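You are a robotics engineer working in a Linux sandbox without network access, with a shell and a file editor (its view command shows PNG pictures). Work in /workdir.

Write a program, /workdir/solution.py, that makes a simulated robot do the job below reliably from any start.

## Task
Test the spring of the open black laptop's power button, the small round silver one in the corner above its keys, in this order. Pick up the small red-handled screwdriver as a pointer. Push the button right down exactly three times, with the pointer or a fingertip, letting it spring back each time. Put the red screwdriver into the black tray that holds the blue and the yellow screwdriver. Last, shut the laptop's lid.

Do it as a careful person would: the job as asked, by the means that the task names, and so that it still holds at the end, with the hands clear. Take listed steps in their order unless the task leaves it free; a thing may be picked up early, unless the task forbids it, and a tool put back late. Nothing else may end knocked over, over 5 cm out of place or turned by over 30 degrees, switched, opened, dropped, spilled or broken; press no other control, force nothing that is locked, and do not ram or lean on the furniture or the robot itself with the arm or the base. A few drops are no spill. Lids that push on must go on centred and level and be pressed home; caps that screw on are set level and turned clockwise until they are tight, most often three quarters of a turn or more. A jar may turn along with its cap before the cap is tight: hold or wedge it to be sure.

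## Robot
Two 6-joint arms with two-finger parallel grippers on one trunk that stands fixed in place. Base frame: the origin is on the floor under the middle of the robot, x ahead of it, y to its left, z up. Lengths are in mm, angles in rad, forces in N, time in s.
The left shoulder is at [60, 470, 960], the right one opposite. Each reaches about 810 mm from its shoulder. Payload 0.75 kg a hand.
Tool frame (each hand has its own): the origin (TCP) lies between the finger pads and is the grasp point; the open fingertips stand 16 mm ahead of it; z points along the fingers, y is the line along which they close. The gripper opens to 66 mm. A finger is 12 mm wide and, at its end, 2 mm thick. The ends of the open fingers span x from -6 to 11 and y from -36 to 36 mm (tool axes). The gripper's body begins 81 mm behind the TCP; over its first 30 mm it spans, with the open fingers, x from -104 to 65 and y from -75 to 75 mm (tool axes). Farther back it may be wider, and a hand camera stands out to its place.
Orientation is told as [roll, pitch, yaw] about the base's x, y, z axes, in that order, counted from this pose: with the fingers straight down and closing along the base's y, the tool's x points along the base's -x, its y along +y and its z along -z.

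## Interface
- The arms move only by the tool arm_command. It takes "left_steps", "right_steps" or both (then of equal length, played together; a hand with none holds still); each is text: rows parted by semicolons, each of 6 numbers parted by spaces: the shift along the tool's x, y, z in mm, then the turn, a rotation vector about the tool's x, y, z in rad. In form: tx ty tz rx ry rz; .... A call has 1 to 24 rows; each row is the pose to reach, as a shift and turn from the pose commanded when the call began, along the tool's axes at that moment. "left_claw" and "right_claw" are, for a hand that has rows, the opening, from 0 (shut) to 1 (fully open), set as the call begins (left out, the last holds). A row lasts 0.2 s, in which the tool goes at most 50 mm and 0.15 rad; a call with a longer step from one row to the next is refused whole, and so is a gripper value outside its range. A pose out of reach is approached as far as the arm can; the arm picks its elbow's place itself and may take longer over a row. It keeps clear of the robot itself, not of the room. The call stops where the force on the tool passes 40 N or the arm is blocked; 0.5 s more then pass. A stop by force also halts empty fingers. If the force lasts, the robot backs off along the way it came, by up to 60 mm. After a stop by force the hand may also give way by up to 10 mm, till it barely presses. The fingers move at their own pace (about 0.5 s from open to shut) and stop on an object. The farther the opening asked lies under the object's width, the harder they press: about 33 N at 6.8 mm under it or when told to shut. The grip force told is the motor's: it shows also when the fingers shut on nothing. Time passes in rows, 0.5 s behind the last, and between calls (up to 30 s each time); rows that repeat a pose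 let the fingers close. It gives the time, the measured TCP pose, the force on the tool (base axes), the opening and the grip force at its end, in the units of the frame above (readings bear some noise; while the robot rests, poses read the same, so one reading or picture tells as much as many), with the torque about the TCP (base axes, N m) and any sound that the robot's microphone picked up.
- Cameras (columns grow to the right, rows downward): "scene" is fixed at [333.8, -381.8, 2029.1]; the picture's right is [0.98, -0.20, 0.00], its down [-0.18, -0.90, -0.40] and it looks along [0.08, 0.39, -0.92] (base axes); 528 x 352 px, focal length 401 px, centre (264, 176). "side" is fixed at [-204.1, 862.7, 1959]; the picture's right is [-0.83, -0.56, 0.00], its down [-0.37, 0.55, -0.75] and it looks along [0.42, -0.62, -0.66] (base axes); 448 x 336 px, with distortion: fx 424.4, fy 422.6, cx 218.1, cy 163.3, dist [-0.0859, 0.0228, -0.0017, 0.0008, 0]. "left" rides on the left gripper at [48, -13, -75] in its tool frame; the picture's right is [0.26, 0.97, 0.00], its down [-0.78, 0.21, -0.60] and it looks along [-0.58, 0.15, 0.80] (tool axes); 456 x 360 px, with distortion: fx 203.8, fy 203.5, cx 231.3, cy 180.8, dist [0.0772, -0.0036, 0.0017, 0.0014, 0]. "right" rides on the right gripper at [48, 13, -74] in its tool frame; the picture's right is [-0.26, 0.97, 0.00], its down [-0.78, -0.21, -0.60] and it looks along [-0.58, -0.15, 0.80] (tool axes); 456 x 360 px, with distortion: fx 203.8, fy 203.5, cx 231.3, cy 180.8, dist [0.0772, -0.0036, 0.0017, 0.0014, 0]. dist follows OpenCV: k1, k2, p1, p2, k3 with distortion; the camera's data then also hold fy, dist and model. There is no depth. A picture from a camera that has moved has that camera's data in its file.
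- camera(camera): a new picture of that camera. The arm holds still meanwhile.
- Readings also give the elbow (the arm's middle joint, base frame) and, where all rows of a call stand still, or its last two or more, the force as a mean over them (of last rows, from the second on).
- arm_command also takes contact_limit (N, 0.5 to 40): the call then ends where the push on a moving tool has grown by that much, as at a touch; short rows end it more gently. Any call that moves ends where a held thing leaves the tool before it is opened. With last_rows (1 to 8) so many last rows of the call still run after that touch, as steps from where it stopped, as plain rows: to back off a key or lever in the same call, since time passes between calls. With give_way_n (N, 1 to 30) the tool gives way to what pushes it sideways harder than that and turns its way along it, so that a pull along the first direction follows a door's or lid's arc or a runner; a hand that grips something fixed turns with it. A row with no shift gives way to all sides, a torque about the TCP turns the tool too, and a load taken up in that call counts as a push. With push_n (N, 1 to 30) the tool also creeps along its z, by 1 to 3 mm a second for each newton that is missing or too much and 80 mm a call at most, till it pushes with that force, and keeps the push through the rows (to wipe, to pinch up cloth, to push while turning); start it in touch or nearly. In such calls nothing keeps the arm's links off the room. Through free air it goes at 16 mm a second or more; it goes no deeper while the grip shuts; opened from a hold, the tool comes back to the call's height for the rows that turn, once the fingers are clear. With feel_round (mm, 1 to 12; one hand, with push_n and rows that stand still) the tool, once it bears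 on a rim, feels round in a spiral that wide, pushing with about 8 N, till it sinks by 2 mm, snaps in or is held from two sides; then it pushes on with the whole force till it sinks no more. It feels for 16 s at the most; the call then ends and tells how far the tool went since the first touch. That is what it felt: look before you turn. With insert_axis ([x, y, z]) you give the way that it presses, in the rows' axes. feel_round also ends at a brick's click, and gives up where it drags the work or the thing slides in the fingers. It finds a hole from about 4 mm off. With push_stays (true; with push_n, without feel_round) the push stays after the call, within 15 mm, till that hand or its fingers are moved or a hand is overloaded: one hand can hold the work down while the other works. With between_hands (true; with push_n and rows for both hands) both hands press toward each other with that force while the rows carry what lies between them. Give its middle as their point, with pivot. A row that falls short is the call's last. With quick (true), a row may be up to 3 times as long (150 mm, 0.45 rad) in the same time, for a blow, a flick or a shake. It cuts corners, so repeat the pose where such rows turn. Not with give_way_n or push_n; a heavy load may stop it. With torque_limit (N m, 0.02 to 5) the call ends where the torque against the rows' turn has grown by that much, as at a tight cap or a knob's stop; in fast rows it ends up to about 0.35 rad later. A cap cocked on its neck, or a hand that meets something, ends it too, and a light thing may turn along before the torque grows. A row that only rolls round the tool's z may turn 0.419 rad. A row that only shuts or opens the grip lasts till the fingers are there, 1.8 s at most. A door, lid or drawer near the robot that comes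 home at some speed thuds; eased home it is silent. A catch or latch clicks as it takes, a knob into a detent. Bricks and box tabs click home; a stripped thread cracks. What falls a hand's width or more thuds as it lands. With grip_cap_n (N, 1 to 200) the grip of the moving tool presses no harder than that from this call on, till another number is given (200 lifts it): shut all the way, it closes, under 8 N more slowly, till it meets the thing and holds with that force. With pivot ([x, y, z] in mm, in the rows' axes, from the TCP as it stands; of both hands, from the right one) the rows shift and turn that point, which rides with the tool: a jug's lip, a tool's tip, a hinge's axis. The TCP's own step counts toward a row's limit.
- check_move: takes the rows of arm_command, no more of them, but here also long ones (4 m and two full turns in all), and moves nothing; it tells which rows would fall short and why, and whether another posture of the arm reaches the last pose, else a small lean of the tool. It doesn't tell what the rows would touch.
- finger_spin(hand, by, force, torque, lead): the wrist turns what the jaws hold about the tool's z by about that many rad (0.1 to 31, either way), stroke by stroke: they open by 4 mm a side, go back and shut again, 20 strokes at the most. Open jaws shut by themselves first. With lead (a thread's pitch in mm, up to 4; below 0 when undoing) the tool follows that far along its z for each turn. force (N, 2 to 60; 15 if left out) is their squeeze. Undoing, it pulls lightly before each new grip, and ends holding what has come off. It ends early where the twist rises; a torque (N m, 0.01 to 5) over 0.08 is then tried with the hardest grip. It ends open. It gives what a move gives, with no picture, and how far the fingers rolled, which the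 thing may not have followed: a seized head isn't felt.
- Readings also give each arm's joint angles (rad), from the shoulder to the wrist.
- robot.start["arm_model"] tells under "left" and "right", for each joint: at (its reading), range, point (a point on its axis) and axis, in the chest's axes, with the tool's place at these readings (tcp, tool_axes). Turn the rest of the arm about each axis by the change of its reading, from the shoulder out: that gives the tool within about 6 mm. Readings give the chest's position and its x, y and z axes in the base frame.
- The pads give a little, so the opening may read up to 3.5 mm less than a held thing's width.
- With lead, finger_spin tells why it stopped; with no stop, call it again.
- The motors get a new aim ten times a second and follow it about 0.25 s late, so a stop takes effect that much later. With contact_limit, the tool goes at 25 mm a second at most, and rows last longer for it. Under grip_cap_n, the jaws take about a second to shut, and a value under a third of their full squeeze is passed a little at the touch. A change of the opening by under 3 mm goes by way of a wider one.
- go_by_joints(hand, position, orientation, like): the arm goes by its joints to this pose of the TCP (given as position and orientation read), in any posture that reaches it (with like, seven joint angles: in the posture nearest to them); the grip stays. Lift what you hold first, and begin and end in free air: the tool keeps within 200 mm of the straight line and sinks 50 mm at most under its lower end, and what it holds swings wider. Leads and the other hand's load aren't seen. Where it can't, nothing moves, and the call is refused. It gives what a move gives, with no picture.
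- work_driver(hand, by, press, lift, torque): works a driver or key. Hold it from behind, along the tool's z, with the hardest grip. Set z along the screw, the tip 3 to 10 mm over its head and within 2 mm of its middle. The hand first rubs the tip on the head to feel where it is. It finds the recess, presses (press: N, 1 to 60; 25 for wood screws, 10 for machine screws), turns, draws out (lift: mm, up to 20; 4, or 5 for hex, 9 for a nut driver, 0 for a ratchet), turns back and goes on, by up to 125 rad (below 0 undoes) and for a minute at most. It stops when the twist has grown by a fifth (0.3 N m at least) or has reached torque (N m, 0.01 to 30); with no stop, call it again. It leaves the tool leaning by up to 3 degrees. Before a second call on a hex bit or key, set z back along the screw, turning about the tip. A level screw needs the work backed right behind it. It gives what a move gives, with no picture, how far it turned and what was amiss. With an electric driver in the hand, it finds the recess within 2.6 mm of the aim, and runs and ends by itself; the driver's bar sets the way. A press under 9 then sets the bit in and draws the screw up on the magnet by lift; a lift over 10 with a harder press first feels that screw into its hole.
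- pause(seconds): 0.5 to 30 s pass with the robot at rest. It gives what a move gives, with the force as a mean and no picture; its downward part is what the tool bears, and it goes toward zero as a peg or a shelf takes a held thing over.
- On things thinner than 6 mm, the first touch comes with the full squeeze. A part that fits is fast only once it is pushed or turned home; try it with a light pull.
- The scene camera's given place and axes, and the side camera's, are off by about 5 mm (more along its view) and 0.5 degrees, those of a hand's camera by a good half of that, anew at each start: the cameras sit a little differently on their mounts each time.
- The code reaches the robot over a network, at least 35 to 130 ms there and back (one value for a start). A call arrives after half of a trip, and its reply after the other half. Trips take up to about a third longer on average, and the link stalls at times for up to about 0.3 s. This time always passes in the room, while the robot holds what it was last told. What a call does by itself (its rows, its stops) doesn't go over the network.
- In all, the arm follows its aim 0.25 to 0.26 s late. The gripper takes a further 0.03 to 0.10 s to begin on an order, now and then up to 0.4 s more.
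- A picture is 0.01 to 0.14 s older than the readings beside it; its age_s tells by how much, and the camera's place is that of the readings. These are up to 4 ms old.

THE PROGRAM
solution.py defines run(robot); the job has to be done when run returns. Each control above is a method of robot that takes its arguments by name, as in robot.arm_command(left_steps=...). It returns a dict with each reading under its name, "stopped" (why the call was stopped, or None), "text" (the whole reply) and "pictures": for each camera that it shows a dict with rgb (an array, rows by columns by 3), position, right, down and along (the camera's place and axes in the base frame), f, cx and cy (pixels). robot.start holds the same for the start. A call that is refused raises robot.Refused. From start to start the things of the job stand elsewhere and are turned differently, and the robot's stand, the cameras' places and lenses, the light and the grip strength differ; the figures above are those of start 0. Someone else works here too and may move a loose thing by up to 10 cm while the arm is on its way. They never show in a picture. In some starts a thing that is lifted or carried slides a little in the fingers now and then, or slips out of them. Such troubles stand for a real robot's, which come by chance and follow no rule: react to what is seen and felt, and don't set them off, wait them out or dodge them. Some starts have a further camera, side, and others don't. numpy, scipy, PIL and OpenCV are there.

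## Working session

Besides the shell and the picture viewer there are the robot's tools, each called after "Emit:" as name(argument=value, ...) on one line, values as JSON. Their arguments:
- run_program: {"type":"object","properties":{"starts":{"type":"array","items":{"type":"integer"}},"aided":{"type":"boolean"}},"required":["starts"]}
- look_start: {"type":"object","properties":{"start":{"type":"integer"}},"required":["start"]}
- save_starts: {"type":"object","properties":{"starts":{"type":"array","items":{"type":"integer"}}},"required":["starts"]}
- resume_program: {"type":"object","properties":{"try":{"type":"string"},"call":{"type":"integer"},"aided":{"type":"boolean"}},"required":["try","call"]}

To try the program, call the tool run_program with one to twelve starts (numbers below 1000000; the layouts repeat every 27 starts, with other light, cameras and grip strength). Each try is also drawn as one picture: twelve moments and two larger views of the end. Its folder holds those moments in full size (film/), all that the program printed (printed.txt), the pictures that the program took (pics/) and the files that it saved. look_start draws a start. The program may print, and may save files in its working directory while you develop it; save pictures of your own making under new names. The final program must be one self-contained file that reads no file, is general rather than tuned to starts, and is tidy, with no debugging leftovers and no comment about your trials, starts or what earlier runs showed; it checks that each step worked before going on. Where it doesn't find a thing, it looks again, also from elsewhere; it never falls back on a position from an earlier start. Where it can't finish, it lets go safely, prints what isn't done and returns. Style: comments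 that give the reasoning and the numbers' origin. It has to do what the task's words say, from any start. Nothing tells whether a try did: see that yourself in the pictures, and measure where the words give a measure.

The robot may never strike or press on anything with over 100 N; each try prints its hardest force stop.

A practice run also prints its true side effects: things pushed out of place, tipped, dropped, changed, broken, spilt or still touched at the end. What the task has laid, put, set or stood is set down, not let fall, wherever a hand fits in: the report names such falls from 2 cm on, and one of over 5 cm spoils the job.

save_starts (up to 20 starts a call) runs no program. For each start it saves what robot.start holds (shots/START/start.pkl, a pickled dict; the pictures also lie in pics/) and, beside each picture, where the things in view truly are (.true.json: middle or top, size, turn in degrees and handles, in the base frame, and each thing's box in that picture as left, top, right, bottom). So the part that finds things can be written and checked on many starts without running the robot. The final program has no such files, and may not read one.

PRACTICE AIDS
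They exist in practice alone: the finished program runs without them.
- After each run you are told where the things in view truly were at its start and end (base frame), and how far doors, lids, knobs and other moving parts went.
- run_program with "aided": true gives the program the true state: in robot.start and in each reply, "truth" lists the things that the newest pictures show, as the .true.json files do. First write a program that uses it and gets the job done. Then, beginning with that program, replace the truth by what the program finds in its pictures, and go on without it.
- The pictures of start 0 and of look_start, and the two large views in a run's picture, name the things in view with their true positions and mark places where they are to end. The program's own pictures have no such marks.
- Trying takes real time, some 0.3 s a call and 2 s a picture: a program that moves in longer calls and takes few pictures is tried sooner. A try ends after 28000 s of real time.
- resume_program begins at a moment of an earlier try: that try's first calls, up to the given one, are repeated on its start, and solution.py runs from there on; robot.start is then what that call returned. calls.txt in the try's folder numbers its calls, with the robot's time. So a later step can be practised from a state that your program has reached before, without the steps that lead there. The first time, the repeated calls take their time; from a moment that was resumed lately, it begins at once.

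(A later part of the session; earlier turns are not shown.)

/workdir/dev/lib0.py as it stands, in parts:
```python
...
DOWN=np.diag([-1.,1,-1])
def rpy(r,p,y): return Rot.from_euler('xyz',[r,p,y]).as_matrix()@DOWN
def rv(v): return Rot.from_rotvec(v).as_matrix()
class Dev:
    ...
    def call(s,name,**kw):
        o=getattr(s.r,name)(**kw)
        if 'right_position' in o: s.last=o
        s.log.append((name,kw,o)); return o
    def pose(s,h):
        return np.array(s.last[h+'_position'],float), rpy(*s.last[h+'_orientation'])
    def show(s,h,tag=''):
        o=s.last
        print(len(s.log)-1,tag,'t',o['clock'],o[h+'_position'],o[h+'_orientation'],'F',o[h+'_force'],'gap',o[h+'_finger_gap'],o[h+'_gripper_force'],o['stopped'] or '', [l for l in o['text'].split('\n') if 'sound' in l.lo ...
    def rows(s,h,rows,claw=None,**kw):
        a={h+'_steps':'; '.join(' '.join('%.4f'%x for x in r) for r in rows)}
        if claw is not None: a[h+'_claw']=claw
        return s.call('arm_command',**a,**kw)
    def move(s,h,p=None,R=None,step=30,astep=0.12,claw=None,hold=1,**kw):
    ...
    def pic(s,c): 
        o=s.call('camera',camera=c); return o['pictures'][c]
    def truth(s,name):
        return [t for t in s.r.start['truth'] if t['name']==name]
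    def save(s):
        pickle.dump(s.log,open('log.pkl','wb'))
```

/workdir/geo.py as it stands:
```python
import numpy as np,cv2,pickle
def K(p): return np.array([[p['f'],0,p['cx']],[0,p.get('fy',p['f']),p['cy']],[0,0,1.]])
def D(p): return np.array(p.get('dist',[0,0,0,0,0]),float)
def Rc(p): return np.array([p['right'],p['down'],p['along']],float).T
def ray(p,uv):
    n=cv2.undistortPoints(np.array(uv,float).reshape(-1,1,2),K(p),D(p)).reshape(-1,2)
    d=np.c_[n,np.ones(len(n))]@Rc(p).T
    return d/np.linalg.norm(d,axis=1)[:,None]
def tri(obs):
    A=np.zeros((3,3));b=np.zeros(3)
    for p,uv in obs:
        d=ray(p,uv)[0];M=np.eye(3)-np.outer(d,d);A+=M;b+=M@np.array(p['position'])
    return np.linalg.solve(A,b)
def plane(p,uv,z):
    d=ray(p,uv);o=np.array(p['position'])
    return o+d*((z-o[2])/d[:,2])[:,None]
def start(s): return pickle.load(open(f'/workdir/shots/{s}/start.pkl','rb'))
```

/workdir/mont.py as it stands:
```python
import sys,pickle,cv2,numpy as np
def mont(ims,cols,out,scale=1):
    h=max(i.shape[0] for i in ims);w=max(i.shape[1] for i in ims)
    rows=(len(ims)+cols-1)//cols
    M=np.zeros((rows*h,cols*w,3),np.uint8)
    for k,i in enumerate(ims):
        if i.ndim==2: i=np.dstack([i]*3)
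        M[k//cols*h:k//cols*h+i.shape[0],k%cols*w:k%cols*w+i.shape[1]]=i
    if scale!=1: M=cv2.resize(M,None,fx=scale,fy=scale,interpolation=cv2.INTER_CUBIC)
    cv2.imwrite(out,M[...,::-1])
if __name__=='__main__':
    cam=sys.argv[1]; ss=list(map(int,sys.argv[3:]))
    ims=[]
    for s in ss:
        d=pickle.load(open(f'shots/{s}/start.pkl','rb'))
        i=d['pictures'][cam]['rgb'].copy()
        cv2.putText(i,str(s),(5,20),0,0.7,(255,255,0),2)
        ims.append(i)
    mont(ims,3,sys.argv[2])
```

View /workdir/v/z.png

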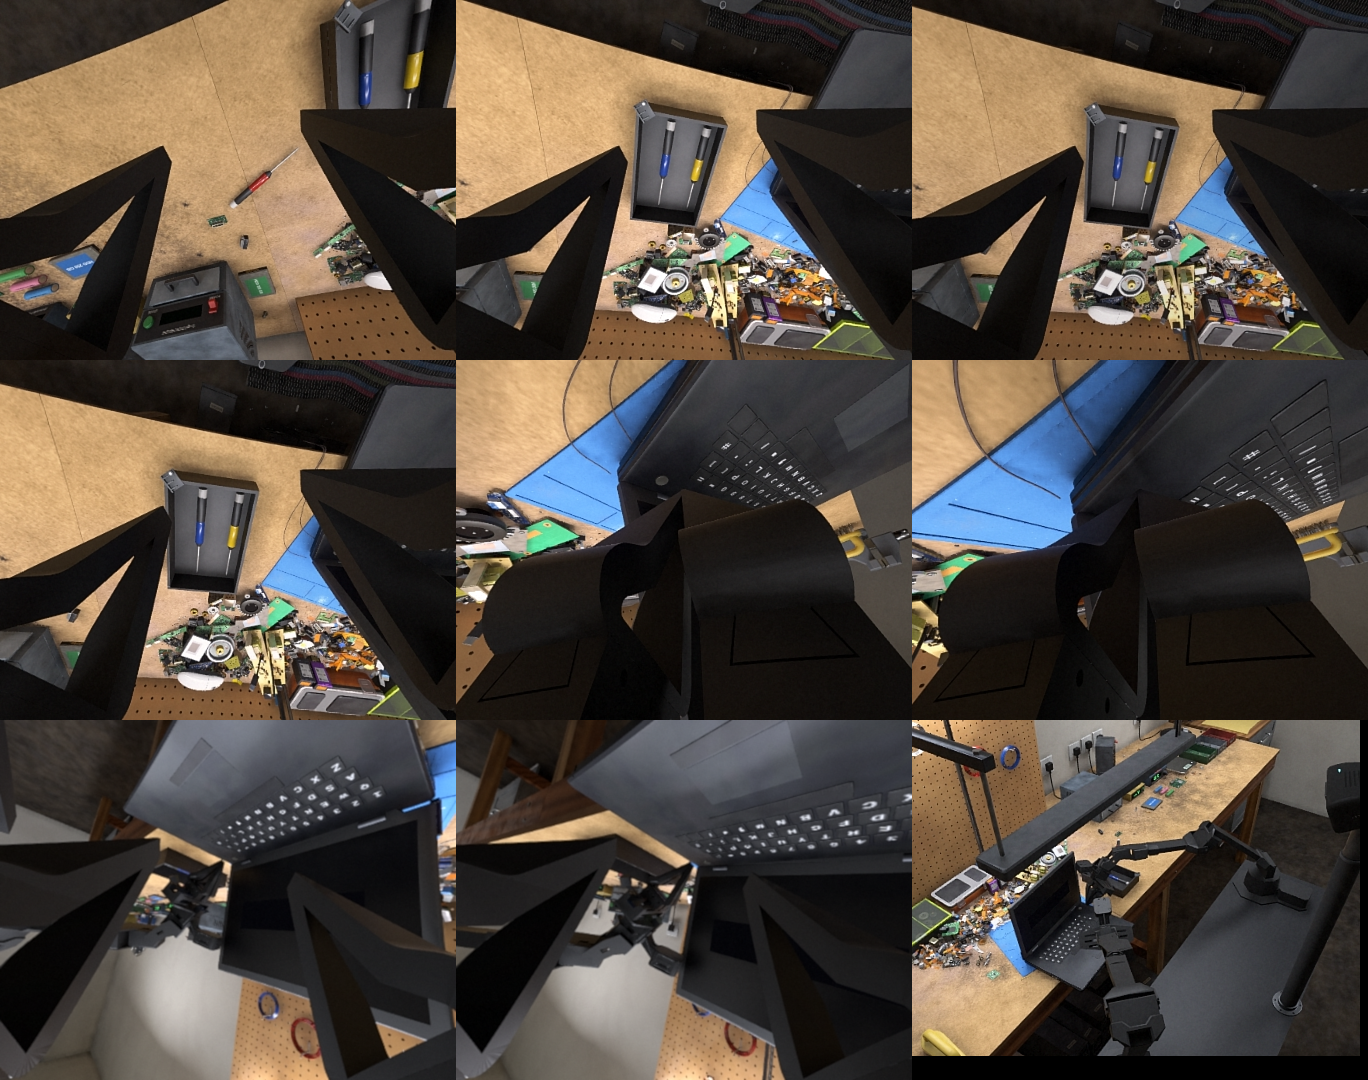

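```bash
cd /workdir; python3 - <<'E'
import pickle,cv2
from mont import mont
from geo import *
L=pickle.load(open('runs/003_start0/log.pkl','rb'))
def P(k): return list(L[k][2]['pictures'].values())[0]
def proj(p,X):
    X=(np.array(X,float).reshape(-1,3)-p['position'])@Rc(p)
    return cv2.projectPoints(X,np.zeros(3),np.zeros(3),K(p),D(p))[0].reshape(-1,2)
def rect(c,yaw,sx,sy,z):
    a=np.radians(yaw);ex=np.array([np.cos(a),np.sin(a)]);ey=np.array([-ex[1],ex[0]])
    return [np.r_[np.array(c)+ex*i*sx/2+ey*j*sy/2,z] for i,j in((1,1),(1,-1),(-1,-1),(-1,1))]
ims=[]
for k in (3,5,11,13):
    p=P(k);i=cv2.resize(p['rgb'],None,fx=1.6,fy=1.6,interpolation=cv2.INTER_CUBIC)
    i=(255*(i/255.)**0.7).astype(np.uint8)
    a=np.radians(-150);e=np.array([-np.sin(a),np.cos(a),0])
    pts=rect((544,-124),91.5,116,186,919)+rect((434,193),-86.4,310,224,905)+[(530,77,906),np.array((631,-293,887))+77*e,np.array((631,-293,887))-77*e]
    for u in proj(p,pts):
        if np.abs(u).max()<1000: cv2.circle(i,tuple(((u+.5)*1.6).astype(int)),4,(255,0,255),1)
    ims.append(i)
mont(ims,2,'v/z.png')
E
```

```text
(no output)
```

View /workdir/v/z.png

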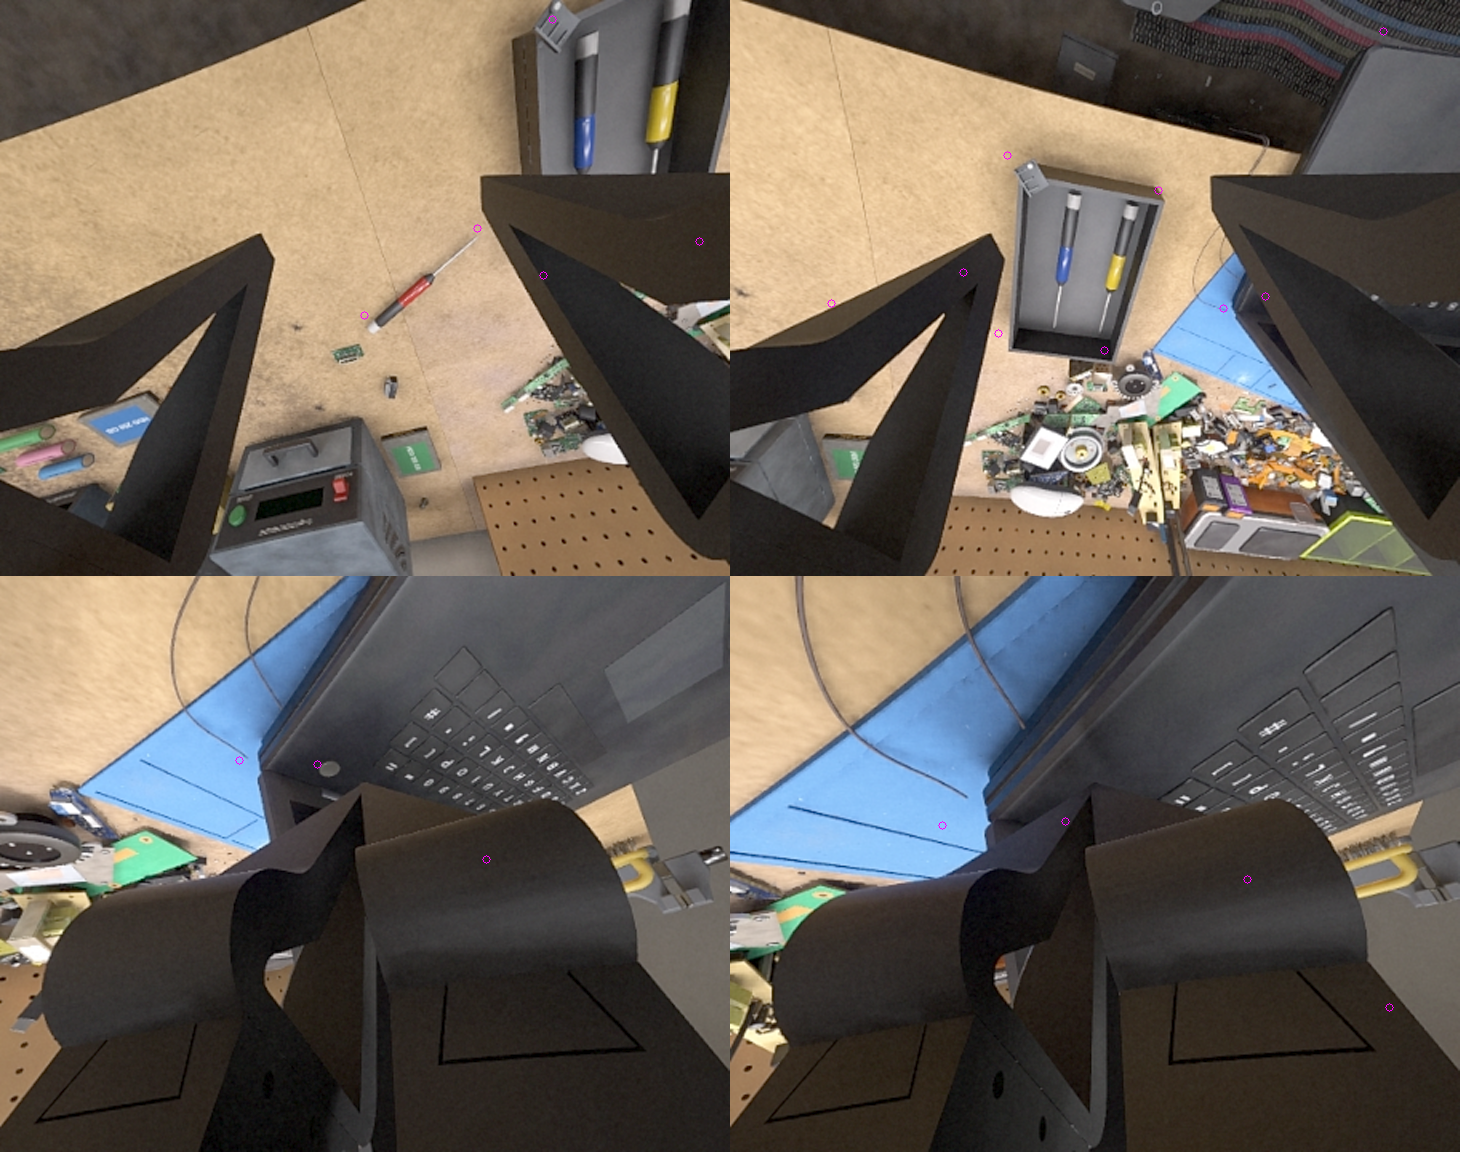

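```bash
cd /workdir; cat > dev/lib1.py <<'E'
SH={'right':np.array([60,-470,960.]),'left':np.array([60,470,960.])}
def Rx(a): return rv([a,0,0])
def Ry(a): return rv([0,a,0])
def Rz(a): return rv([0,0,a])
def wrap(a): return (a+np.pi)%(2*np.pi)-np.pi
def ik(h,p,R):
    w=p-199.7*R[:,2]-SH[h]
    q0=np.arctan2(w[1],w[0]); r=np.hypot(w[0],w[1]); d=np.hypot(r,w[2])
    U=np.hypot(60,300);F=300.
    if d>U+F-1: return None,d
    up=np.arctan2(w[2],r)+np.arccos((U*U+d*d-F*F)/(2*U*d))
    el=np.array([U*np.cos(up),U*np.sin(up)])
    pitch=-np.arctan2(w[2]-el[1],r-el[0])
    q1=np.pi/2-up-np.arctan2(60,300); q3=pitch+np.pi/2-q1
    M=(Rz(q0)@Ry(pitch)).T@R@(Ry(-np.pi/2)@DOWN).T
    q4,q5,q6=Rot.from_matrix(M).as_euler('XYX')
    return np.array([q0,q1,q3,q4,q5,q6]),d
def frame(z,x):
    z=np.array(z,float);z/=np.linalg.norm(z);x=np.array(x,float);x=x-z*(x@z);x/=np.linalg.norm(x)
    return np.c_[x,np.cross(z,x),z]
def K(p): return np.array([[p['f'],0,p['cx']],[0,p.get('fy',p['f']),p['cy']],[0,0,1.]])
def Dd(p): return np.array(p.get('dist',[0,0,0,0,0]),float)
def Rc(p): return np.array([p['right'],p['down'],p['along']],float).T
def ray(p,uv):
    n=cv2.undistortPoints(np.array(uv,float).reshape(-1,1,2),K(p),Dd(p)).reshape(-1,2)
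    d=np.c_[n,np.ones(len(n))]@Rc(p).T
    return d/np.linalg.norm(d,axis=1)[:,None]
def plane(p,uv,z):
    d=ray(p,uv);o=np.array(p['position'])
    return o+d*((z-o[2])/d[:,2])[:,None]
def proj(p,X):
    X=(np.array(X,float).reshape(-1,3)-p['position'])@Rc(p)
    return cv2.projectPoints(X,np.zeros(3),np.zeros(3),K(p),Dd(p))[0].reshape(-1,2)
E
cat > dev/e2.py <<'E'
def run(robot):
    d=Dev(robot)
    try:
        h='right'
        t=[t for t in d.truth('precision screwdriver') if t['centre'][2]<889][0]
        a=np.radians(t['yaw']); c=np.array(t['centre'],float)
        e=np.array([np.sin(a),-np.cos(a),0])   # toward the cap
        print(c,e)
        g=c+e*(77-28)
        R=frame([0,0,-1],e)
        print(ik(h,g,R))
        for z in (120,60,30):
            d.move(h,g+[0,0,z],R,claw=0.6); d.show(h); d.pic(h)
        d.move(h,g+[0,0,20],R); d.show(h); d.pic(h)
        for k in range(6):
            d.rows(h,[[0,0,1.5,0,0,0],[0,0,3,0,0,0]],contact_limit=6); d.show(h)
            if d.last['stopped']: print(d.last['text'][-400:]); break
        d.pic(h)
        d.rows(h,[[0,0,-1.5,0,0,0]]); d.show(h)
        d.rows(h,[[0,0,0,0,0,0]]*3,claw=0); d.show(h); d.pic(h)
        d.move(h,g+[0,0,60],R); d.show(h); d.pic(h)
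        R=frame([0.2,0.9,-0.5],[0,-0.5,-0.9])
        d.move(h,[400,-100,1150],R); d.show(h); d.pic(h)
        l='left'
        d.move(l,[250,100,1150],frame([0.3,-0.5,-0.8],[-0.3,0.8,-0.5])); d.show(l); d.pic(l)
        d.move(l,[260,30,1170],frame([0.4,-0.5,-0.6],[-0.3,0.8,-0.5])); d.show(l); d.pic(l)
        d.pic('side');d.pic('scene')
    finally:
        d.save()
E
cat dev/lib0.py dev/lib1.py dev/e2.py > solution.py; python3 -c "
from solution import *
print(ik('right',np.array([506.9, 62.0, 928.2]),rpy(0.005, -0.686, 1.105)))
"
```

```text
(array([ 0.81942136,  0.90596555,  0.71529681,  0.24205314,  0.8702487 ,
       -0.38143155]), np.float64(585.7405952762516))
```

Emit:
run_program(starts=[9], aided=true)

```text
start 9: the program ran to its end; ended at 24 s after 27 calls; force stops 0; side effects: driver red was dropped, not set down; precision screwdriver was let fall 7 cm into its place; picture: runs/004_start9/film.png
truly, at the start (base frame, mm): precision screwdriver middle [460.0, -433.0, 887.0], turned -123.0 degrees; screwdriver tray top [482.0, -241.0, 884.0], turned -90.0 degrees; laptop lid middle [483.0, 50.0, 1017.0], turned to 85.3 degrees (shut 0.0, open 120.0); scrubbing brush middle [447.0, 550.0, 922.0], turned 0.0 degrees; vice jaw middle [360.0, 740.0, 950.0], slid to 0.0 (shut 0.0, open 80.0); vice screw bar middle [285.0, 740.0, 926.0], turned to 0.0 degrees (shut 0.0, open -200.0); precision screwdriver middle [480.0, -279.0, 891.0], turned -93.0 degrees; screwdriver tray middle [482.0, -241.0, 900.0], turned -93.0 degrees; spray bottle trigger middle [595.0, 748.0, 1105.0], turned to -0.0 degrees (shut 0.0, open 20.0); memory board middle [539.0, 291.0, 881.0], turned 2.0 degrees; precision screwdriver middle [483.0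, -227.0, 891.0], turned -93.0 degrees
truly, at the end (base frame, mm): precision screwdriver middle [462.0, -360.0, 887.0], turned -108.0 degrees; laptop power button middle [479.0, -73.0, 906.0], slid to -0.0 (shut 0.0, open 1.0); screwdriver tray top [482.0, -241.0, 884.0], turned -90.0 degrees; laptop lid middle [483.0, 50.0, 1017.0], turned to 85.3 degrees (shut 0.0, open 120.0); screwdriver tray middle [482.0, -241.0, 900.0], turned -93.0 degrees; precision screwdriver middle [480.0, -279.0, 891.0], turned -93.0 degrees; precision screwdriver middle [483.0, -227.0, 891.0], turned -93.0 degrees; plastic offcut middle [577.0, -199.0, 922.0], turned -145.0 degrees; antenna lead middle [413.0, -142.0, 868.0]; antenna lead middle [392.0, -137.0, 870.0]; board fragment middle [617.0, -243.0, 896.0], turned 131.0 degrees; tuner can middle [635.0, -216.0, 888.0], turned -86.0 degrees; switch board middle [615.0, -157.0, 884.0], turned -146.0 degrees; spindle motor middle [634.0, -174.0, 891.0], turned -90.0 degrees; plastic gear middle [667.0, -245.0, 892.0], turned -91.0 degrees; laptop middle [384.0, 43.0, 894.0], turned -86.0 degrees
truly, parts that move: laptop lid turns from 0 (shut) to 120 (open) degrees: 85.3 at the start, 85.3 to 85.3 on the way, 85.3 at the end; vice jaw slides from 0 (shut) to 80 (open) mm: 0 at the start, 0 to 0 on the way, 0 at the end; vice screw bar turns from 0 (shut) to -200 (open) degrees: 0 at the start, 0 to 0 on the way, 0 at the end; spray bottle trigger turns from 0 (shut) to 20 (open) degrees: -0 at the start, -0 to -0 on the way, -0 at the end; laptop power button slides from 0 (shut) to 1 (open) mm: -0 at the start, -0 to -0 on the way, -0 at the end
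[ 460. -433.  887.] [-0.83867057  0.54463904  0.        ]
(array([ 1.75620778e-01,  1.70319893e-01,  1.95824907e+00, -2.77555756e-16,
        1.01302369e+00,  7.51579432e-01]), np.float64(385.9039581003334))
1  t 2.2 [415.5, -405.9, 1008.2] [-0.003, 0.0, -0.573] F [-4.6, -1.9, 1.3] gap 40.0 0.1  
3  t 3.8 [423.4, -404.8, 950.2] [0.004, -0.005, -0.574] F [2.2, 2.1, 7.0] gap 40.0 0.2  
5  t 5.2 [419.8, -407.0, 917.0] [0.002, -0.003, -0.578] F [2.7, 1.5, 6.7] gap 40.0 0.1  
7  t 6.4 [419.6, -407.1, 907.3] [0.0, -0.002, -0.579] F [2.9, 0.0, 8.1] gap 40.0 0.2  
9  t 7.5 [419.4, -407.0, 904.5] [-0.002, -0.002, -0.579] F [3.2, 0.2, 7.6] gap 40.0 0.2  
10  t 8.6 [419.5, -407.1, 901.8] [-0.002, 0.0, -0.579] F [4.0, 0.6, 6.9] gap 40.0 0.0  
11  t 9.6 [418.1, -407.2, 898.2] [-0.002, -0.002, -0.579] F [2.2, 1.6, 6.6] gap 40.0 0.1  
12  t 10.7 [418.0, -407.2, 896.6] [0.0, -0.002, -0.579] F [3.3, 1.1, 12.7] gap 39.6 0.1  
13  t 12.1 [417.9, -407.2, 896.7] [0.002, -0.002, -0.578] F [0.2, -0.1, 1.1] gap 39.8 0.1 stopped in row 2 (right hand): the force on the tool changed by as much as was asked; the commanded pose now lies on the row's line, as far along as the tool got 
1.948, 0.0, 1.04, 0.75]
right_elbow: [163.1, -452.0, 1248.2]
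right joints allow a turn about the tool's z of: [2.269, -3.665]
chest position: [-0.0, 0.0, 960.1]
chest axes: [[1.0, 0.0, 0.0001], [0.0, 1.0, -0.0001], [-0.0001, 0.0001, 1.0]]
stopped in row 2 (right hand): the force on the tool changed by as much as was asked; the commanded pose now lies on the row's line, as far along as the tool got
15  t 13.0 [414.8, -408.0, 896.9] [-0.012, 0.012, -0.578] F [-10.7, -1.9, -3.5] gap 40.0 0.1  
16  t 14.4 [415.0, -408.0, 897.2] [-0.012, 0.012, -0.578] F [-6.9, -0.4, 0.4] gap 2.0 27.7  
18  t 15.8 [417.9, -407.4, 938.0] [-0.019, 0.021, -0.579] F [-0.5, -0.1, -10.7] gap 2.0 28.0  
20  t 18.3 [413.8, -293.0, 1023.6] [0.248, -0.391, 0.051] F [-2.9, -1.1, 1.6] gap 0.0 21.9 stopped in row 9 (right hand): the held thing left the tool; the commanded pose is now the measured one 
22  t 21.9 [248.8, 101.3, 1145.6] [0.124, -0.603, -1.227] F [-3.1, 11.3, -7.6] gap 66.0 0.1  
24  t 23.4 [258.7, 31.9, 1168.3] [0.291, -0.77, -1.297] F [-3.1, 12.6, -7.1] gap 66.0 0.1
```

```bash
cd /workdir; cat > lv.py <<'E'
import pickle,sys,cv2,numpy as np
from mont import mont
def load(run):
    import glob
    return pickle.load(open(glob.glob(f'/workdir/runs/{run}*/log.pkl')[0],'rb'))
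if __name__=='__main__':
    L=load(sys.argv[1]); cols=int(sys.argv[2]); sc=float(sys.argv[3]); ks=list(map(int,sys.argv[4:]))
    ims=[]
    for k,(n,kw,o) in enumerate(L):
        if k==0 or (ks and k not in ks): continue
        for p in o['pictures'].values():
            i=cv2.resize(p['rgb'],None,fx=sc,fy=sc,interpolation=cv2.INTER_CUBIC)
            i=(255*(i/255.)**0.75).astype(np.uint8)
            cv2.putText(i,str(k),(5,20),0,0.7,(0,255,0),2); ims.append(i)
    mont(ims,cols,'/workdir/v/z.png')
E
python3 lv.py 004 3 1 2 4 6 14 17 19
```

```text
(no output)
```

View /workdir/v/z.png

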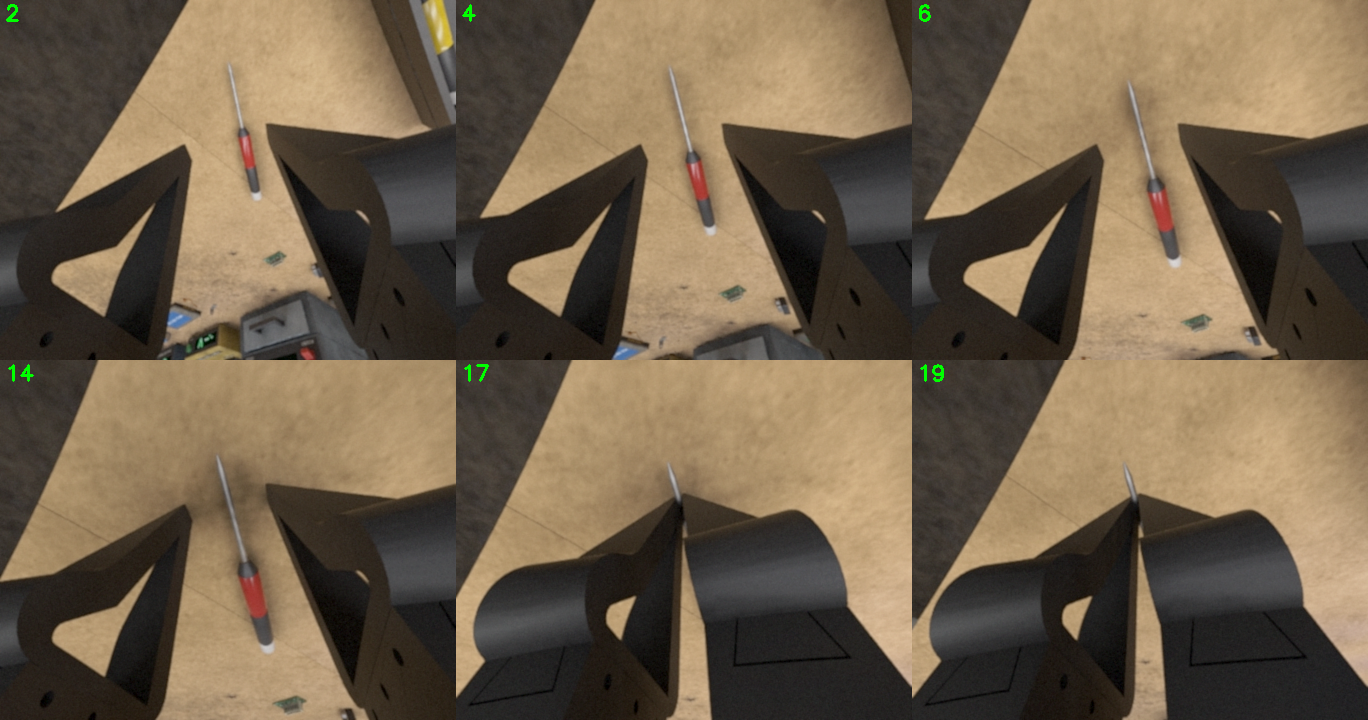

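```bash
cd /workdir; cat > dev/e2.py <<'E'
def run(robot):
    d=Dev(robot)
    try:
        h='right'
        t=[t for t in d.truth('precision screwdriver') if t['centre'][2]<889][0]
        a=np.radians(t['yaw']); c=np.array(t['centre'],float)
        e=-np.array([np.sin(a),-np.cos(a),0])   # toward the cap
        L=30
        g=c+e*(77-L)
        R=frame([0,0,-1],e)
        print(ik(h,g,R))
        p0,R0=d.pose(h)
        yaw=np.arctan2(-e[1],-e[0]); q0=ik(h,g,R)[0][0]; yaw=q0+wrap(yaw-q0)
        d.move(h,g+[0,0,120],rpy(0,0,yaw/2),claw=0.5)
        for z in (120,60,30):
            d.move(h,g+[0,0,z],R,claw=0.5); d.show(h); d.pic(h)
        d.move(h,g+[0,0,20],R); d.show(h); d.pic(h)
        d.rows(h,[[0,0,k*1.5,0,0,0] for k in range(1,14)],contact_limit=6); d.show(h)
        d.pic(h)
        d.rows(h,[[0,0,0,0,0,0]]*3,claw=0); d.show(h); d.pic(h)
        d.move(h,g+[0,0,60],R); d.show(h); d.pic(h)
        d.move(h,g+[0,0,100],rpy(0,0,yaw/2+0.5)); d.show(h); d.pic(h)
        dd=np.array([-0.25,0.55,0.8]);dd/=np.linalg.norm(dd)
        ps=np.radians(65); z=np.array([np.cos(ps),np.sin(ps),0]); z[2]=-(z@dd)/dd[2]
        R=frame(z,-dd)
        B=np.array([479,-73,907.])
        tip=np.array([L,0,10.])
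        d.move(h,B+[-20,-120,130]-R@tip,R); d.show(h); d.pic(h)
        d.move(h,B+[-15,-40,70]-R@tip,R); d.show(h); d.pic(h)
        d.move(h,B+[-10,-10,40]-R@tip,R); d.show(h); d.pic(h)
        d.move(h,B+[-5,0,20]-R@tip,R); d.show(h); d.pic(h)
        l='left'
        d.move(l,[300,150,1050],frame([0.1,-0.2,-0.9],[-0.6,0.8,0])); d.show(l); d.pic(l)
        d.move(l,[350,20,980],frame([0.3,-0.3,-0.9],[-0.6,0.7,0])); d.show(l); d.pic(l)
        d.pic('side');d.pic('scene')
    finally:
        d.save()
E
cat dev/lib0.py dev/lib1.py dev/e2.py > solution.py
```

```text
(no output)
```

Emit:
run_program(starts=[36], aided=true)

```text
start 36: the program ran to its end; ended at 32 s after 31 calls; force stops 0; side effects: driver red is still touched; picture: runs/005_start36/film.png
truly, at the start (base frame, mm): precision screwdriver middle [460.0, -433.0, 887.0], turned -123.0 degrees; screwdriver tray top [482.0, -241.0, 884.0], turned -90.0 degrees; laptop lid middle [483.0, 50.0, 1017.0], turned to 85.3 degrees (shut 0.0, open 120.0); scrubbing brush middle [447.0, 550.0, 922.0], turned 0.0 degrees; vice jaw middle [360.0, 740.0, 950.0], slid to 0.0 (shut 0.0, open 80.0); vice screw bar middle [285.0, 740.0, 926.0], turned to 0.0 degrees (shut 0.0, open -200.0); precision screwdriver middle [480.0, -279.0, 891.0], turned -93.0 degrees; screwdriver tray middle [482.0, -241.0, 900.0], turned -93.0 degrees; spray bottle trigger middle [595.0, 748.0, 1105.0], turned to -0.0 degrees (shut 0.0, open 20.0); memory board middle [539.0, 291.0, 881.0], turned 2.0 degrees; precision screwdriver middle [483.0, -227.0, 891.0], turned -93.0 degrees
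truly, at the end (base frame, mm): precision screwdriver middle [454.0, -28.0, 988.0], turned 169.0 degrees; laptop power button middle [479.0, -73.0, 906.0], slid to -0.0 (shut 0.0, open 1.0); screwdriver tray top [482.0, -241.0, 884.0], turned -90.0 degrees; laptop lid middle [483.0, 50.0, 1017.0], turned to 85.3 degrees (shut 0.0, open 120.0); laptop middle [384.0, 43.0, 894.0], turned -86.0 degrees; antenna lead middle [413.0, -142.0, 868.0]; antenna lead middle [392.0, -137.0, 870.0]; repair mat middle [522.0, 41.0, 881.0], turned -106.0 degrees; plastic offcut middle [577.0, -199.0, 922.0], turned -145.0 degrees; precision screwdriver middle [483.0, -227.0, 891.0], turned -93.0 degrees; screwdriver tray middle [482.0, -241.0, 900.0], turned -93.0 degrees; switch board middle [615.0, -157.0, 884.0], turned -146.0 degrees; plastic offcut middle [660.0, -80.0, 884.0], turned -89.0 degrees; spindle motor middle [634.0, -174.0, 891.0], turned -90.0 degrees; notched board middle [664.0, -1.0, 881.0], turned -90.0 degrees; flex offcut middle [671.0, -32.0, 881.0], turned -110.0 degrees
truly, parts that move: laptop lid turns from 0 (shut) to 120 (open) degrees: 85.3 at the start, 85.3 to 85.3 on the way, 85.3 at the end; vice jaw slides from 0 (shut) to 80 (open) mm: 0 at the start, 0 to 0 on the way, 0 at the end; vice screw bar turns from 0 (shut) to -200 (open) degrees: 0 at the start, 0 to 0 on the way, 0 at the end; spray bottle trigger turns from 0 (shut) to 20 (open) degrees: -0 at the start, -0 to -0 on the way, -0 at the end; disk eraser switch turns from -22 (shut) to 22 (open) degrees: -22 at the start, -22 to -22 on the way, -22 at the end; laptop power button slides from 0 (shut) to 1 (open) mm: -0 at the start, -0 to -0 on the way, -0 at the end
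(array([ 2.59420870e-02,  3.86039866e-01,  1.62788678e+00,  2.22044605e-16,
        1.12766601e+00, -2.53969191e+00]), np.float64(457.46108992018736))
2  t 6.1 [500.4, -457.8, 1007.4] [0.002, 0.0, 2.566] F [-16.6, -0.6, -5.2] gap 33.0 0.0  
4  t 7.6 [503.2, -457.6, 953.1] [-0.005, 0.011, 2.569] F [5.6, 0.3, 7.7] gap 33.0 0.1  
6  t 9.0 [500.3, -457.7, 915.9] [-0.005, 0.009, 2.569] F [4.8, 0.4, 6.5] gap 33.0 0.0  
8  t 10.2 [499.4, -459.3, 907.7] [0.0, -0.007, 2.564] F [4.3, 0.7, 6.6] gap 33.0 0.0  
10  t 13.0 [497.4, -459.7, 896.7] [0.002, -0.012, 2.564] F [-6.9, -1.7, -1.3] gap 33.0 0.2 stopped in row 10 (right hand): the force on the tool changed by as much as was asked; the commanded pose now lies on the row's line, as far along as the tool got 
12  t 14.6 [497.0, -459.7, 896.7] [0.004, -0.014, 2.564] F [0.4, 0.3, 0.1] gap 12.0 24.5  
14  t 16.0 [497.4, -459.8, 933.7] [0.023, -0.036, 2.564] F [-1.9, 0.0, -10.5] gap 12.0 24.3  
16  t 18.4 [500.1, -457.9, 985.9] [-0.003, 0.003, 1.787] F [1.1, -0.8, -8.8] gap 12.0 23.8  
18  t 21.3 [447.6, -183.0, 1069.4] [-0.761, -0.901, 2.004] F [17.6, 5.1, 1.1] gap 12.0 24.1  
20  t 23.2 [450.2, -107.6, 1014.3] [-0.789, -0.923, 2.028] F [-11.4, -9.9, -0.3] gap 12.0 24.3  
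22  t 24.6 [459.0, -74.6, 975.6] [-0.754, -0.918, 2.0] F [-11.4, -10.7, 1.5] gap 12.0 24.1  
24  t 25.8 [462.6, -65.0, 955.7] [-0.74, -0.925, 1.987] F [-12.0, -10.5, 3.1] gap 12.0 24.5  
26  t 29.1 [299.1, 154.2, 1046.6] [-0.033, -0.229, -0.915] F [-7.1, 10.9, -4.3] gap 66.0 0.1  
28  t 31.3 [350.0, 19.1, 980.7] [0.04, -0.431, -0.881] F [-8.1, 14.5, -1.7] gap 66.0 0.0
```

```bash
cd /workdir; python3 lv.py 005 3 1 7 11 13 19 21 23 25 27 29
```

```text
(no output)
```

View /workdir/v/z.png

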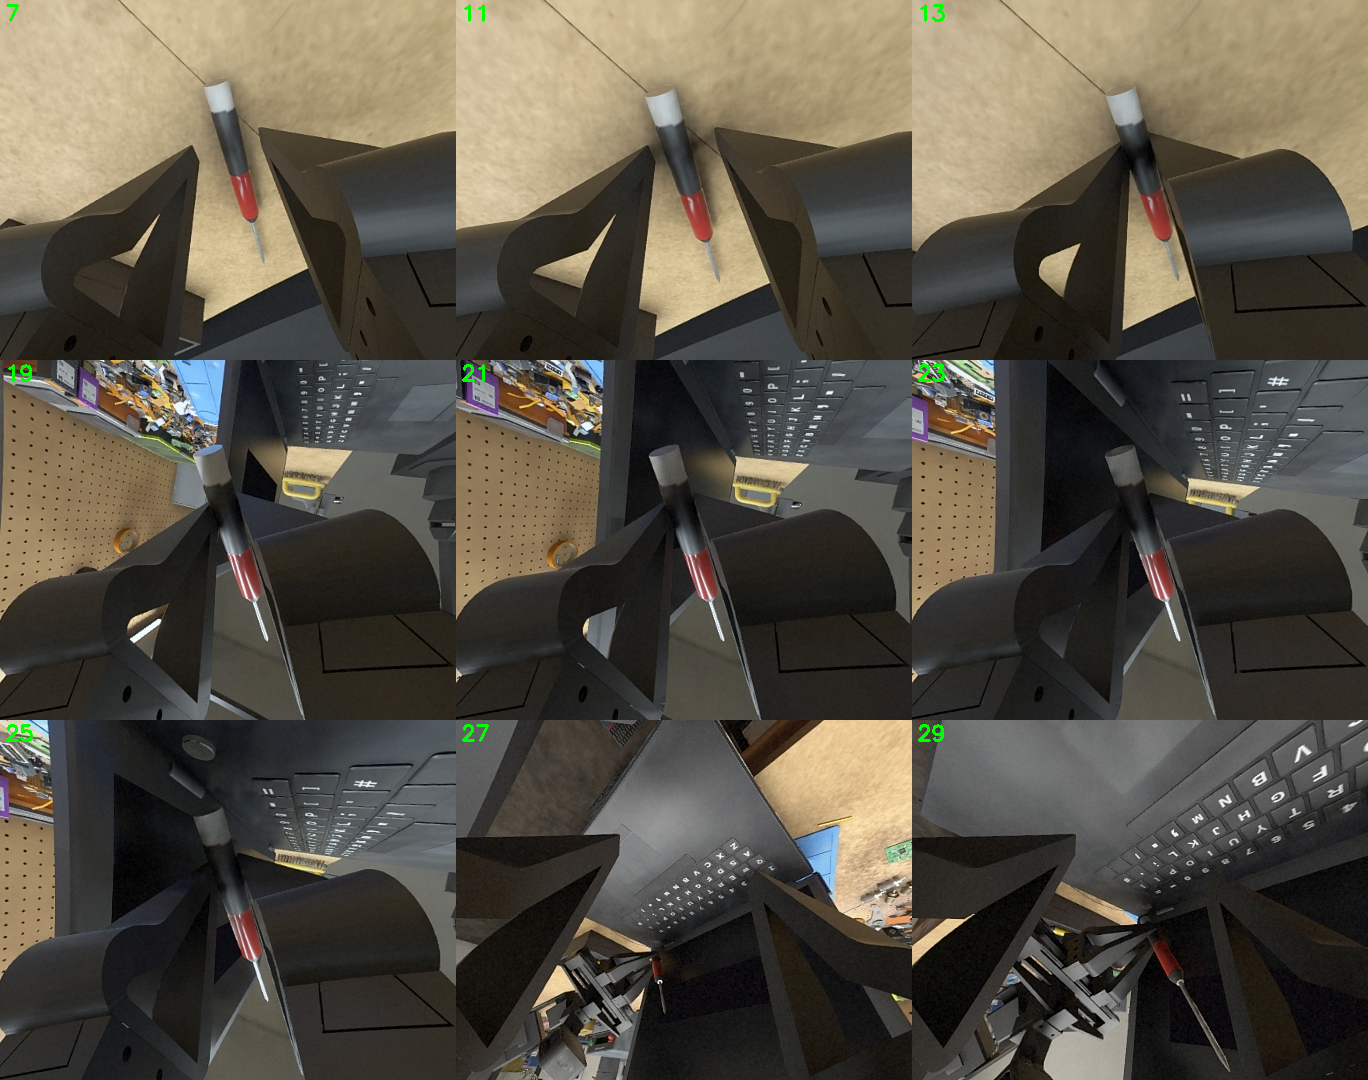

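```bash
cd /workdir; cat > dev/e3.py <<'E'
def tr(d):
    o=d.log[-1][2]
    print('   ',[(t['name'][:14],t.get('centre'),t.get('now'),t.get('yaw'),t.get('tilt')) for t in o['truth'] if 'button' in t['name'] or t['name']=='laptop lid' or (t['name']=='precision screwdriver' and t['centre'][2]>900)])
def run(robot):
    d=Dev(robot)
    try:
        h='right'
        d.call('pause',seconds=0.5)
        def go(v,n=1,hold=0,**kw):
            p,R=d.pose(h); v=R.T@np.array(v,float)
            d.rows(h,[np.r_[v*min(1,k/n),0,0,0] for k in range(1,n+1+hold)],**kw); d.show(h)
        d.pic(h);tr(d)
        go([8,-7,-8],4); d.pic(h);tr(d)
        for k in range(9):
            go([0,0,-1.5],1); d.pic(h);tr(d)
        print(d.last['text'])
        go([0,0,15],3); d.pic(h);tr(d)
        go([0,0,-20],20,contact_limit=6); d.pic(h);tr(d)
        print(d.last['text'])
        go([0,0,10],3); d.pic(h);tr(d)
        go([0,0,-20],20,contact_limit=12); d.pic(h);tr(d)
        go([0,0,10],3); d.pic(h);tr(d)
    finally:
        d.save()
E
cat dev/lib0.py dev/lib1.py dev/e3.py > solution.py
```

```text
(no output)
```

Emit:
resume_program(try="005_start36", call=25, aided=true)

```text
start 36: the program ran to its end; ended at 50 s after 32 calls; force stops 0; side effects: driver red is still touched; picture: runs/006_start36/film.png
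truly, at the start (base frame, mm): precision screwdriver middle [460.0, -433.0, 887.0], turned -123.0 degrees; screwdriver tray top [482.0, -241.0, 884.0], turned -90.0 degrees; laptop lid middle [483.0, 50.0, 1017.0], turned to 85.3 degrees (shut 0.0, open 120.0); scrubbing brush middle [447.0, 550.0, 922.0], turned 0.0 degrees; vice jaw middle [360.0, 740.0, 950.0], slid to 0.0 (shut 0.0, open 80.0); vice screw bar middle [285.0, 740.0, 926.0], turned to 0.0 degrees (shut 0.0, open -200.0); precision screwdriver middle [480.0, -279.0, 891.0], turned -93.0 degrees; screwdriver tray middle [482.0, -241.0, 900.0], turned -93.0 degrees; spray bottle trigger middle [595.0, 748.0, 1105.0], turned to -0.0 degrees (shut 0.0, open 20.0); memory board middle [539.0, 291.0, 881.0], turned 2.0 degrees; precision screwdriver middle [483.0, -227.0, 891.0], turned -93.0 degrees
truly, at the end (base frame, mm): precision screwdriver middle [463.0, -32.0, 971.0], turned 170.0 degrees; laptop power button middle [479.0, -73.0, 905.0], slid to 1.1 (shut 0.0, open 1.0); screwdriver tray top [482.0, -241.0, 884.0], turned -90.0 degrees; laptop lid middle [483.0, 50.0, 1017.0], turned to 85.2 degrees (shut 0.0, open 120.0); antenna lead middle [413.0, -142.0, 868.0]; antenna lead middle [392.0, -137.0, 870.0]; repair mat middle [522.0, 41.0, 881.0], turned -106.0 degrees; laptop middle [384.0, 43.0, 894.0], turned -86.0 degrees; plastic offcut middle [577.0, -199.0, 922.0], turned -145.0 degrees; precision screwdriver middle [483.0, -227.0, 891.0], turned -93.0 degrees; switch board middle [615.0, -157.0, 884.0], turned -146.0 degrees; screwdriver tray middle [482.0, -241.0, 900.0], turned -93.0 degrees; plastic offcut middle [660.0, -80.0, 884.0], turned -89.0 degrees; spindle motor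 middle [634.0, -174.0, 891.0], turned -90.0 degrees; notched board middle [664.0, -1.0, 881.0], turned -90.0 degrees; flex offcut middle [671.0, -32.0, 881.0], turned -110.0 degrees
truly, parts that move: laptop lid turns from 0 (shut) to 120 (open) degrees: 85.3 at the start, 85.2 to 85.3 on the way, 85.2 at the end; vice jaw slides from 0 (shut) to 80 (open) mm: 0 at the start, 0 to 0 on the way, 0 at the end; vice screw bar turns from 0 (shut) to -200 (open) degrees: 0 at the start, 0 to 0 on the way, 0 at the end; spray bottle trigger turns from 0 (shut) to 20 (open) degrees: -0 at the start, -0 to -0 on the way, -0 at the end; disk eraser switch turns from -22 (shut) to 22 (open) degrees: -22 at the start, -22 to -22 on the way, -22 at the end; laptop power button slides from 0 (shut) to 1 (open) mm: -0 at the start, -0 to 1.1 on the way, 1.1 at the end
.7, -68.9, 939.2] [-0.722, -0.927, 1.976] F [-0.1, -2.6, -3.2] gap 12.0 23.9  ['heard: click']
    [('precision scre', [461.0, -32.0, 971.0], None, 170.0, 62), ('laptop power b', [479.0, -73.0, 905.0], 1.1, None, None), ('laptop lid', [483.0, 50.0, 1017.0], 85.2, None, None)]
25  t 42.3 [473.2, -68.2, 942.9] [-0.761, -0.928, 2.002] F [6.2, 5.7, 1.1] gap 12.0 23.5 stopped in row 13 (right hand): the force on the tool changed by as much as was asked; the commanded pose now lies on the row's line, as far along as the tool got 
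    [('precision scre', [464.0, -32.0, 974.0], None, 169.0, 63), ('laptop power b', [479.0, -73.0, 906.0], -0.0, None, None), ('laptop lid', [483.0, 50.0, 1017.0], 85.2, None, None)]
clock: 42.3
left_position: [300.1, 469.6, 1158.1]
left_orientation: [0.002, 0.011, 0.0]
left_force: [-0.9, 0.2, -0.4]
left_torque: [-0.02, -0.01, -0.03]
left_finger_gap: 66.0
left_gripper_force: 0.1
left_joint angles: [0.003, -0.335, 0.0, 1.585, -0.002, 1.904, 0.002]
left_elbow: [18.0, 470.0, 1263.0]
right_position: [473.2, -68.2, 942.9]
right_orientation: [-0.761, -0.928, 2.002]
right_force: [6.2, 5.7, 1.1]
right_torque: [-0.29, -0.06, -0.15]
right_finger_gap: 12.0
right_gripper_force: 23.5
right_joint angles: [0.618, 0.41, 0.0, 1.812, 1.857, 0.478, -2.608]
right_elbow: [202.1, -368.9, 1211.2]
right joints allow a turn about the tool's z of: [5.585, -0.349]
chest position: [-0.1, 0.1, 960.2]
chest axes: [[1.0, 0.0, 0.0], [0.0, 1.0, 0.0], [0.0, 0.0, 1.0]]
stopped in row 13 (right hand): the force on the tool changed by as much as was asked; the commanded pose now lies on the row's line, as far along as the tool got
27  t 43.6 [470.0, -69.2, 939.3] [-0.705, -0.923, 1.962] F [-1.4, -0.7, -7.4] gap 12.0 23.9  ['heard: click']
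    [('precision scre', [461.0, -33.0, 971.0], None, 170.0, 61), ('laptop power b', [479.0, -73.0, 905.0], 1.1, None, None), ('laptop lid', [483.0, 50.0, 1017.0], 85.2, None, None)]
29  t 48.4 [474.5, -68.5, 941.3] [-0.768, -0.927, 2.004] F [2.3, 0.4, 5.2] gap 12.0 23.8  
    [('precision scre', [465.0, -32.0, 973.0], None, 169.0, 63), ('laptop power b', [479.0, -73.0, 906.0], -0.0, None, None), ('laptop lid', [483.0, 50.0, 1017.0], 85.2, None, None)]
31  t 49.8 [472.4, -68.6, 939.0] [-0.739, -0.925, 1.985] F [-2.1, -1.1, -0.9] gap 12.0 23.7  ['heard: click']
    [('precision scre', [463.0, -32.0, 971.0], None, 170.0, 62), ('laptop power b', [479.0, -73.0, 905.0], 1.1, None, None), ('laptop lid', [483.0, 50.0, 1017.0], 85.2, None, None)]
```

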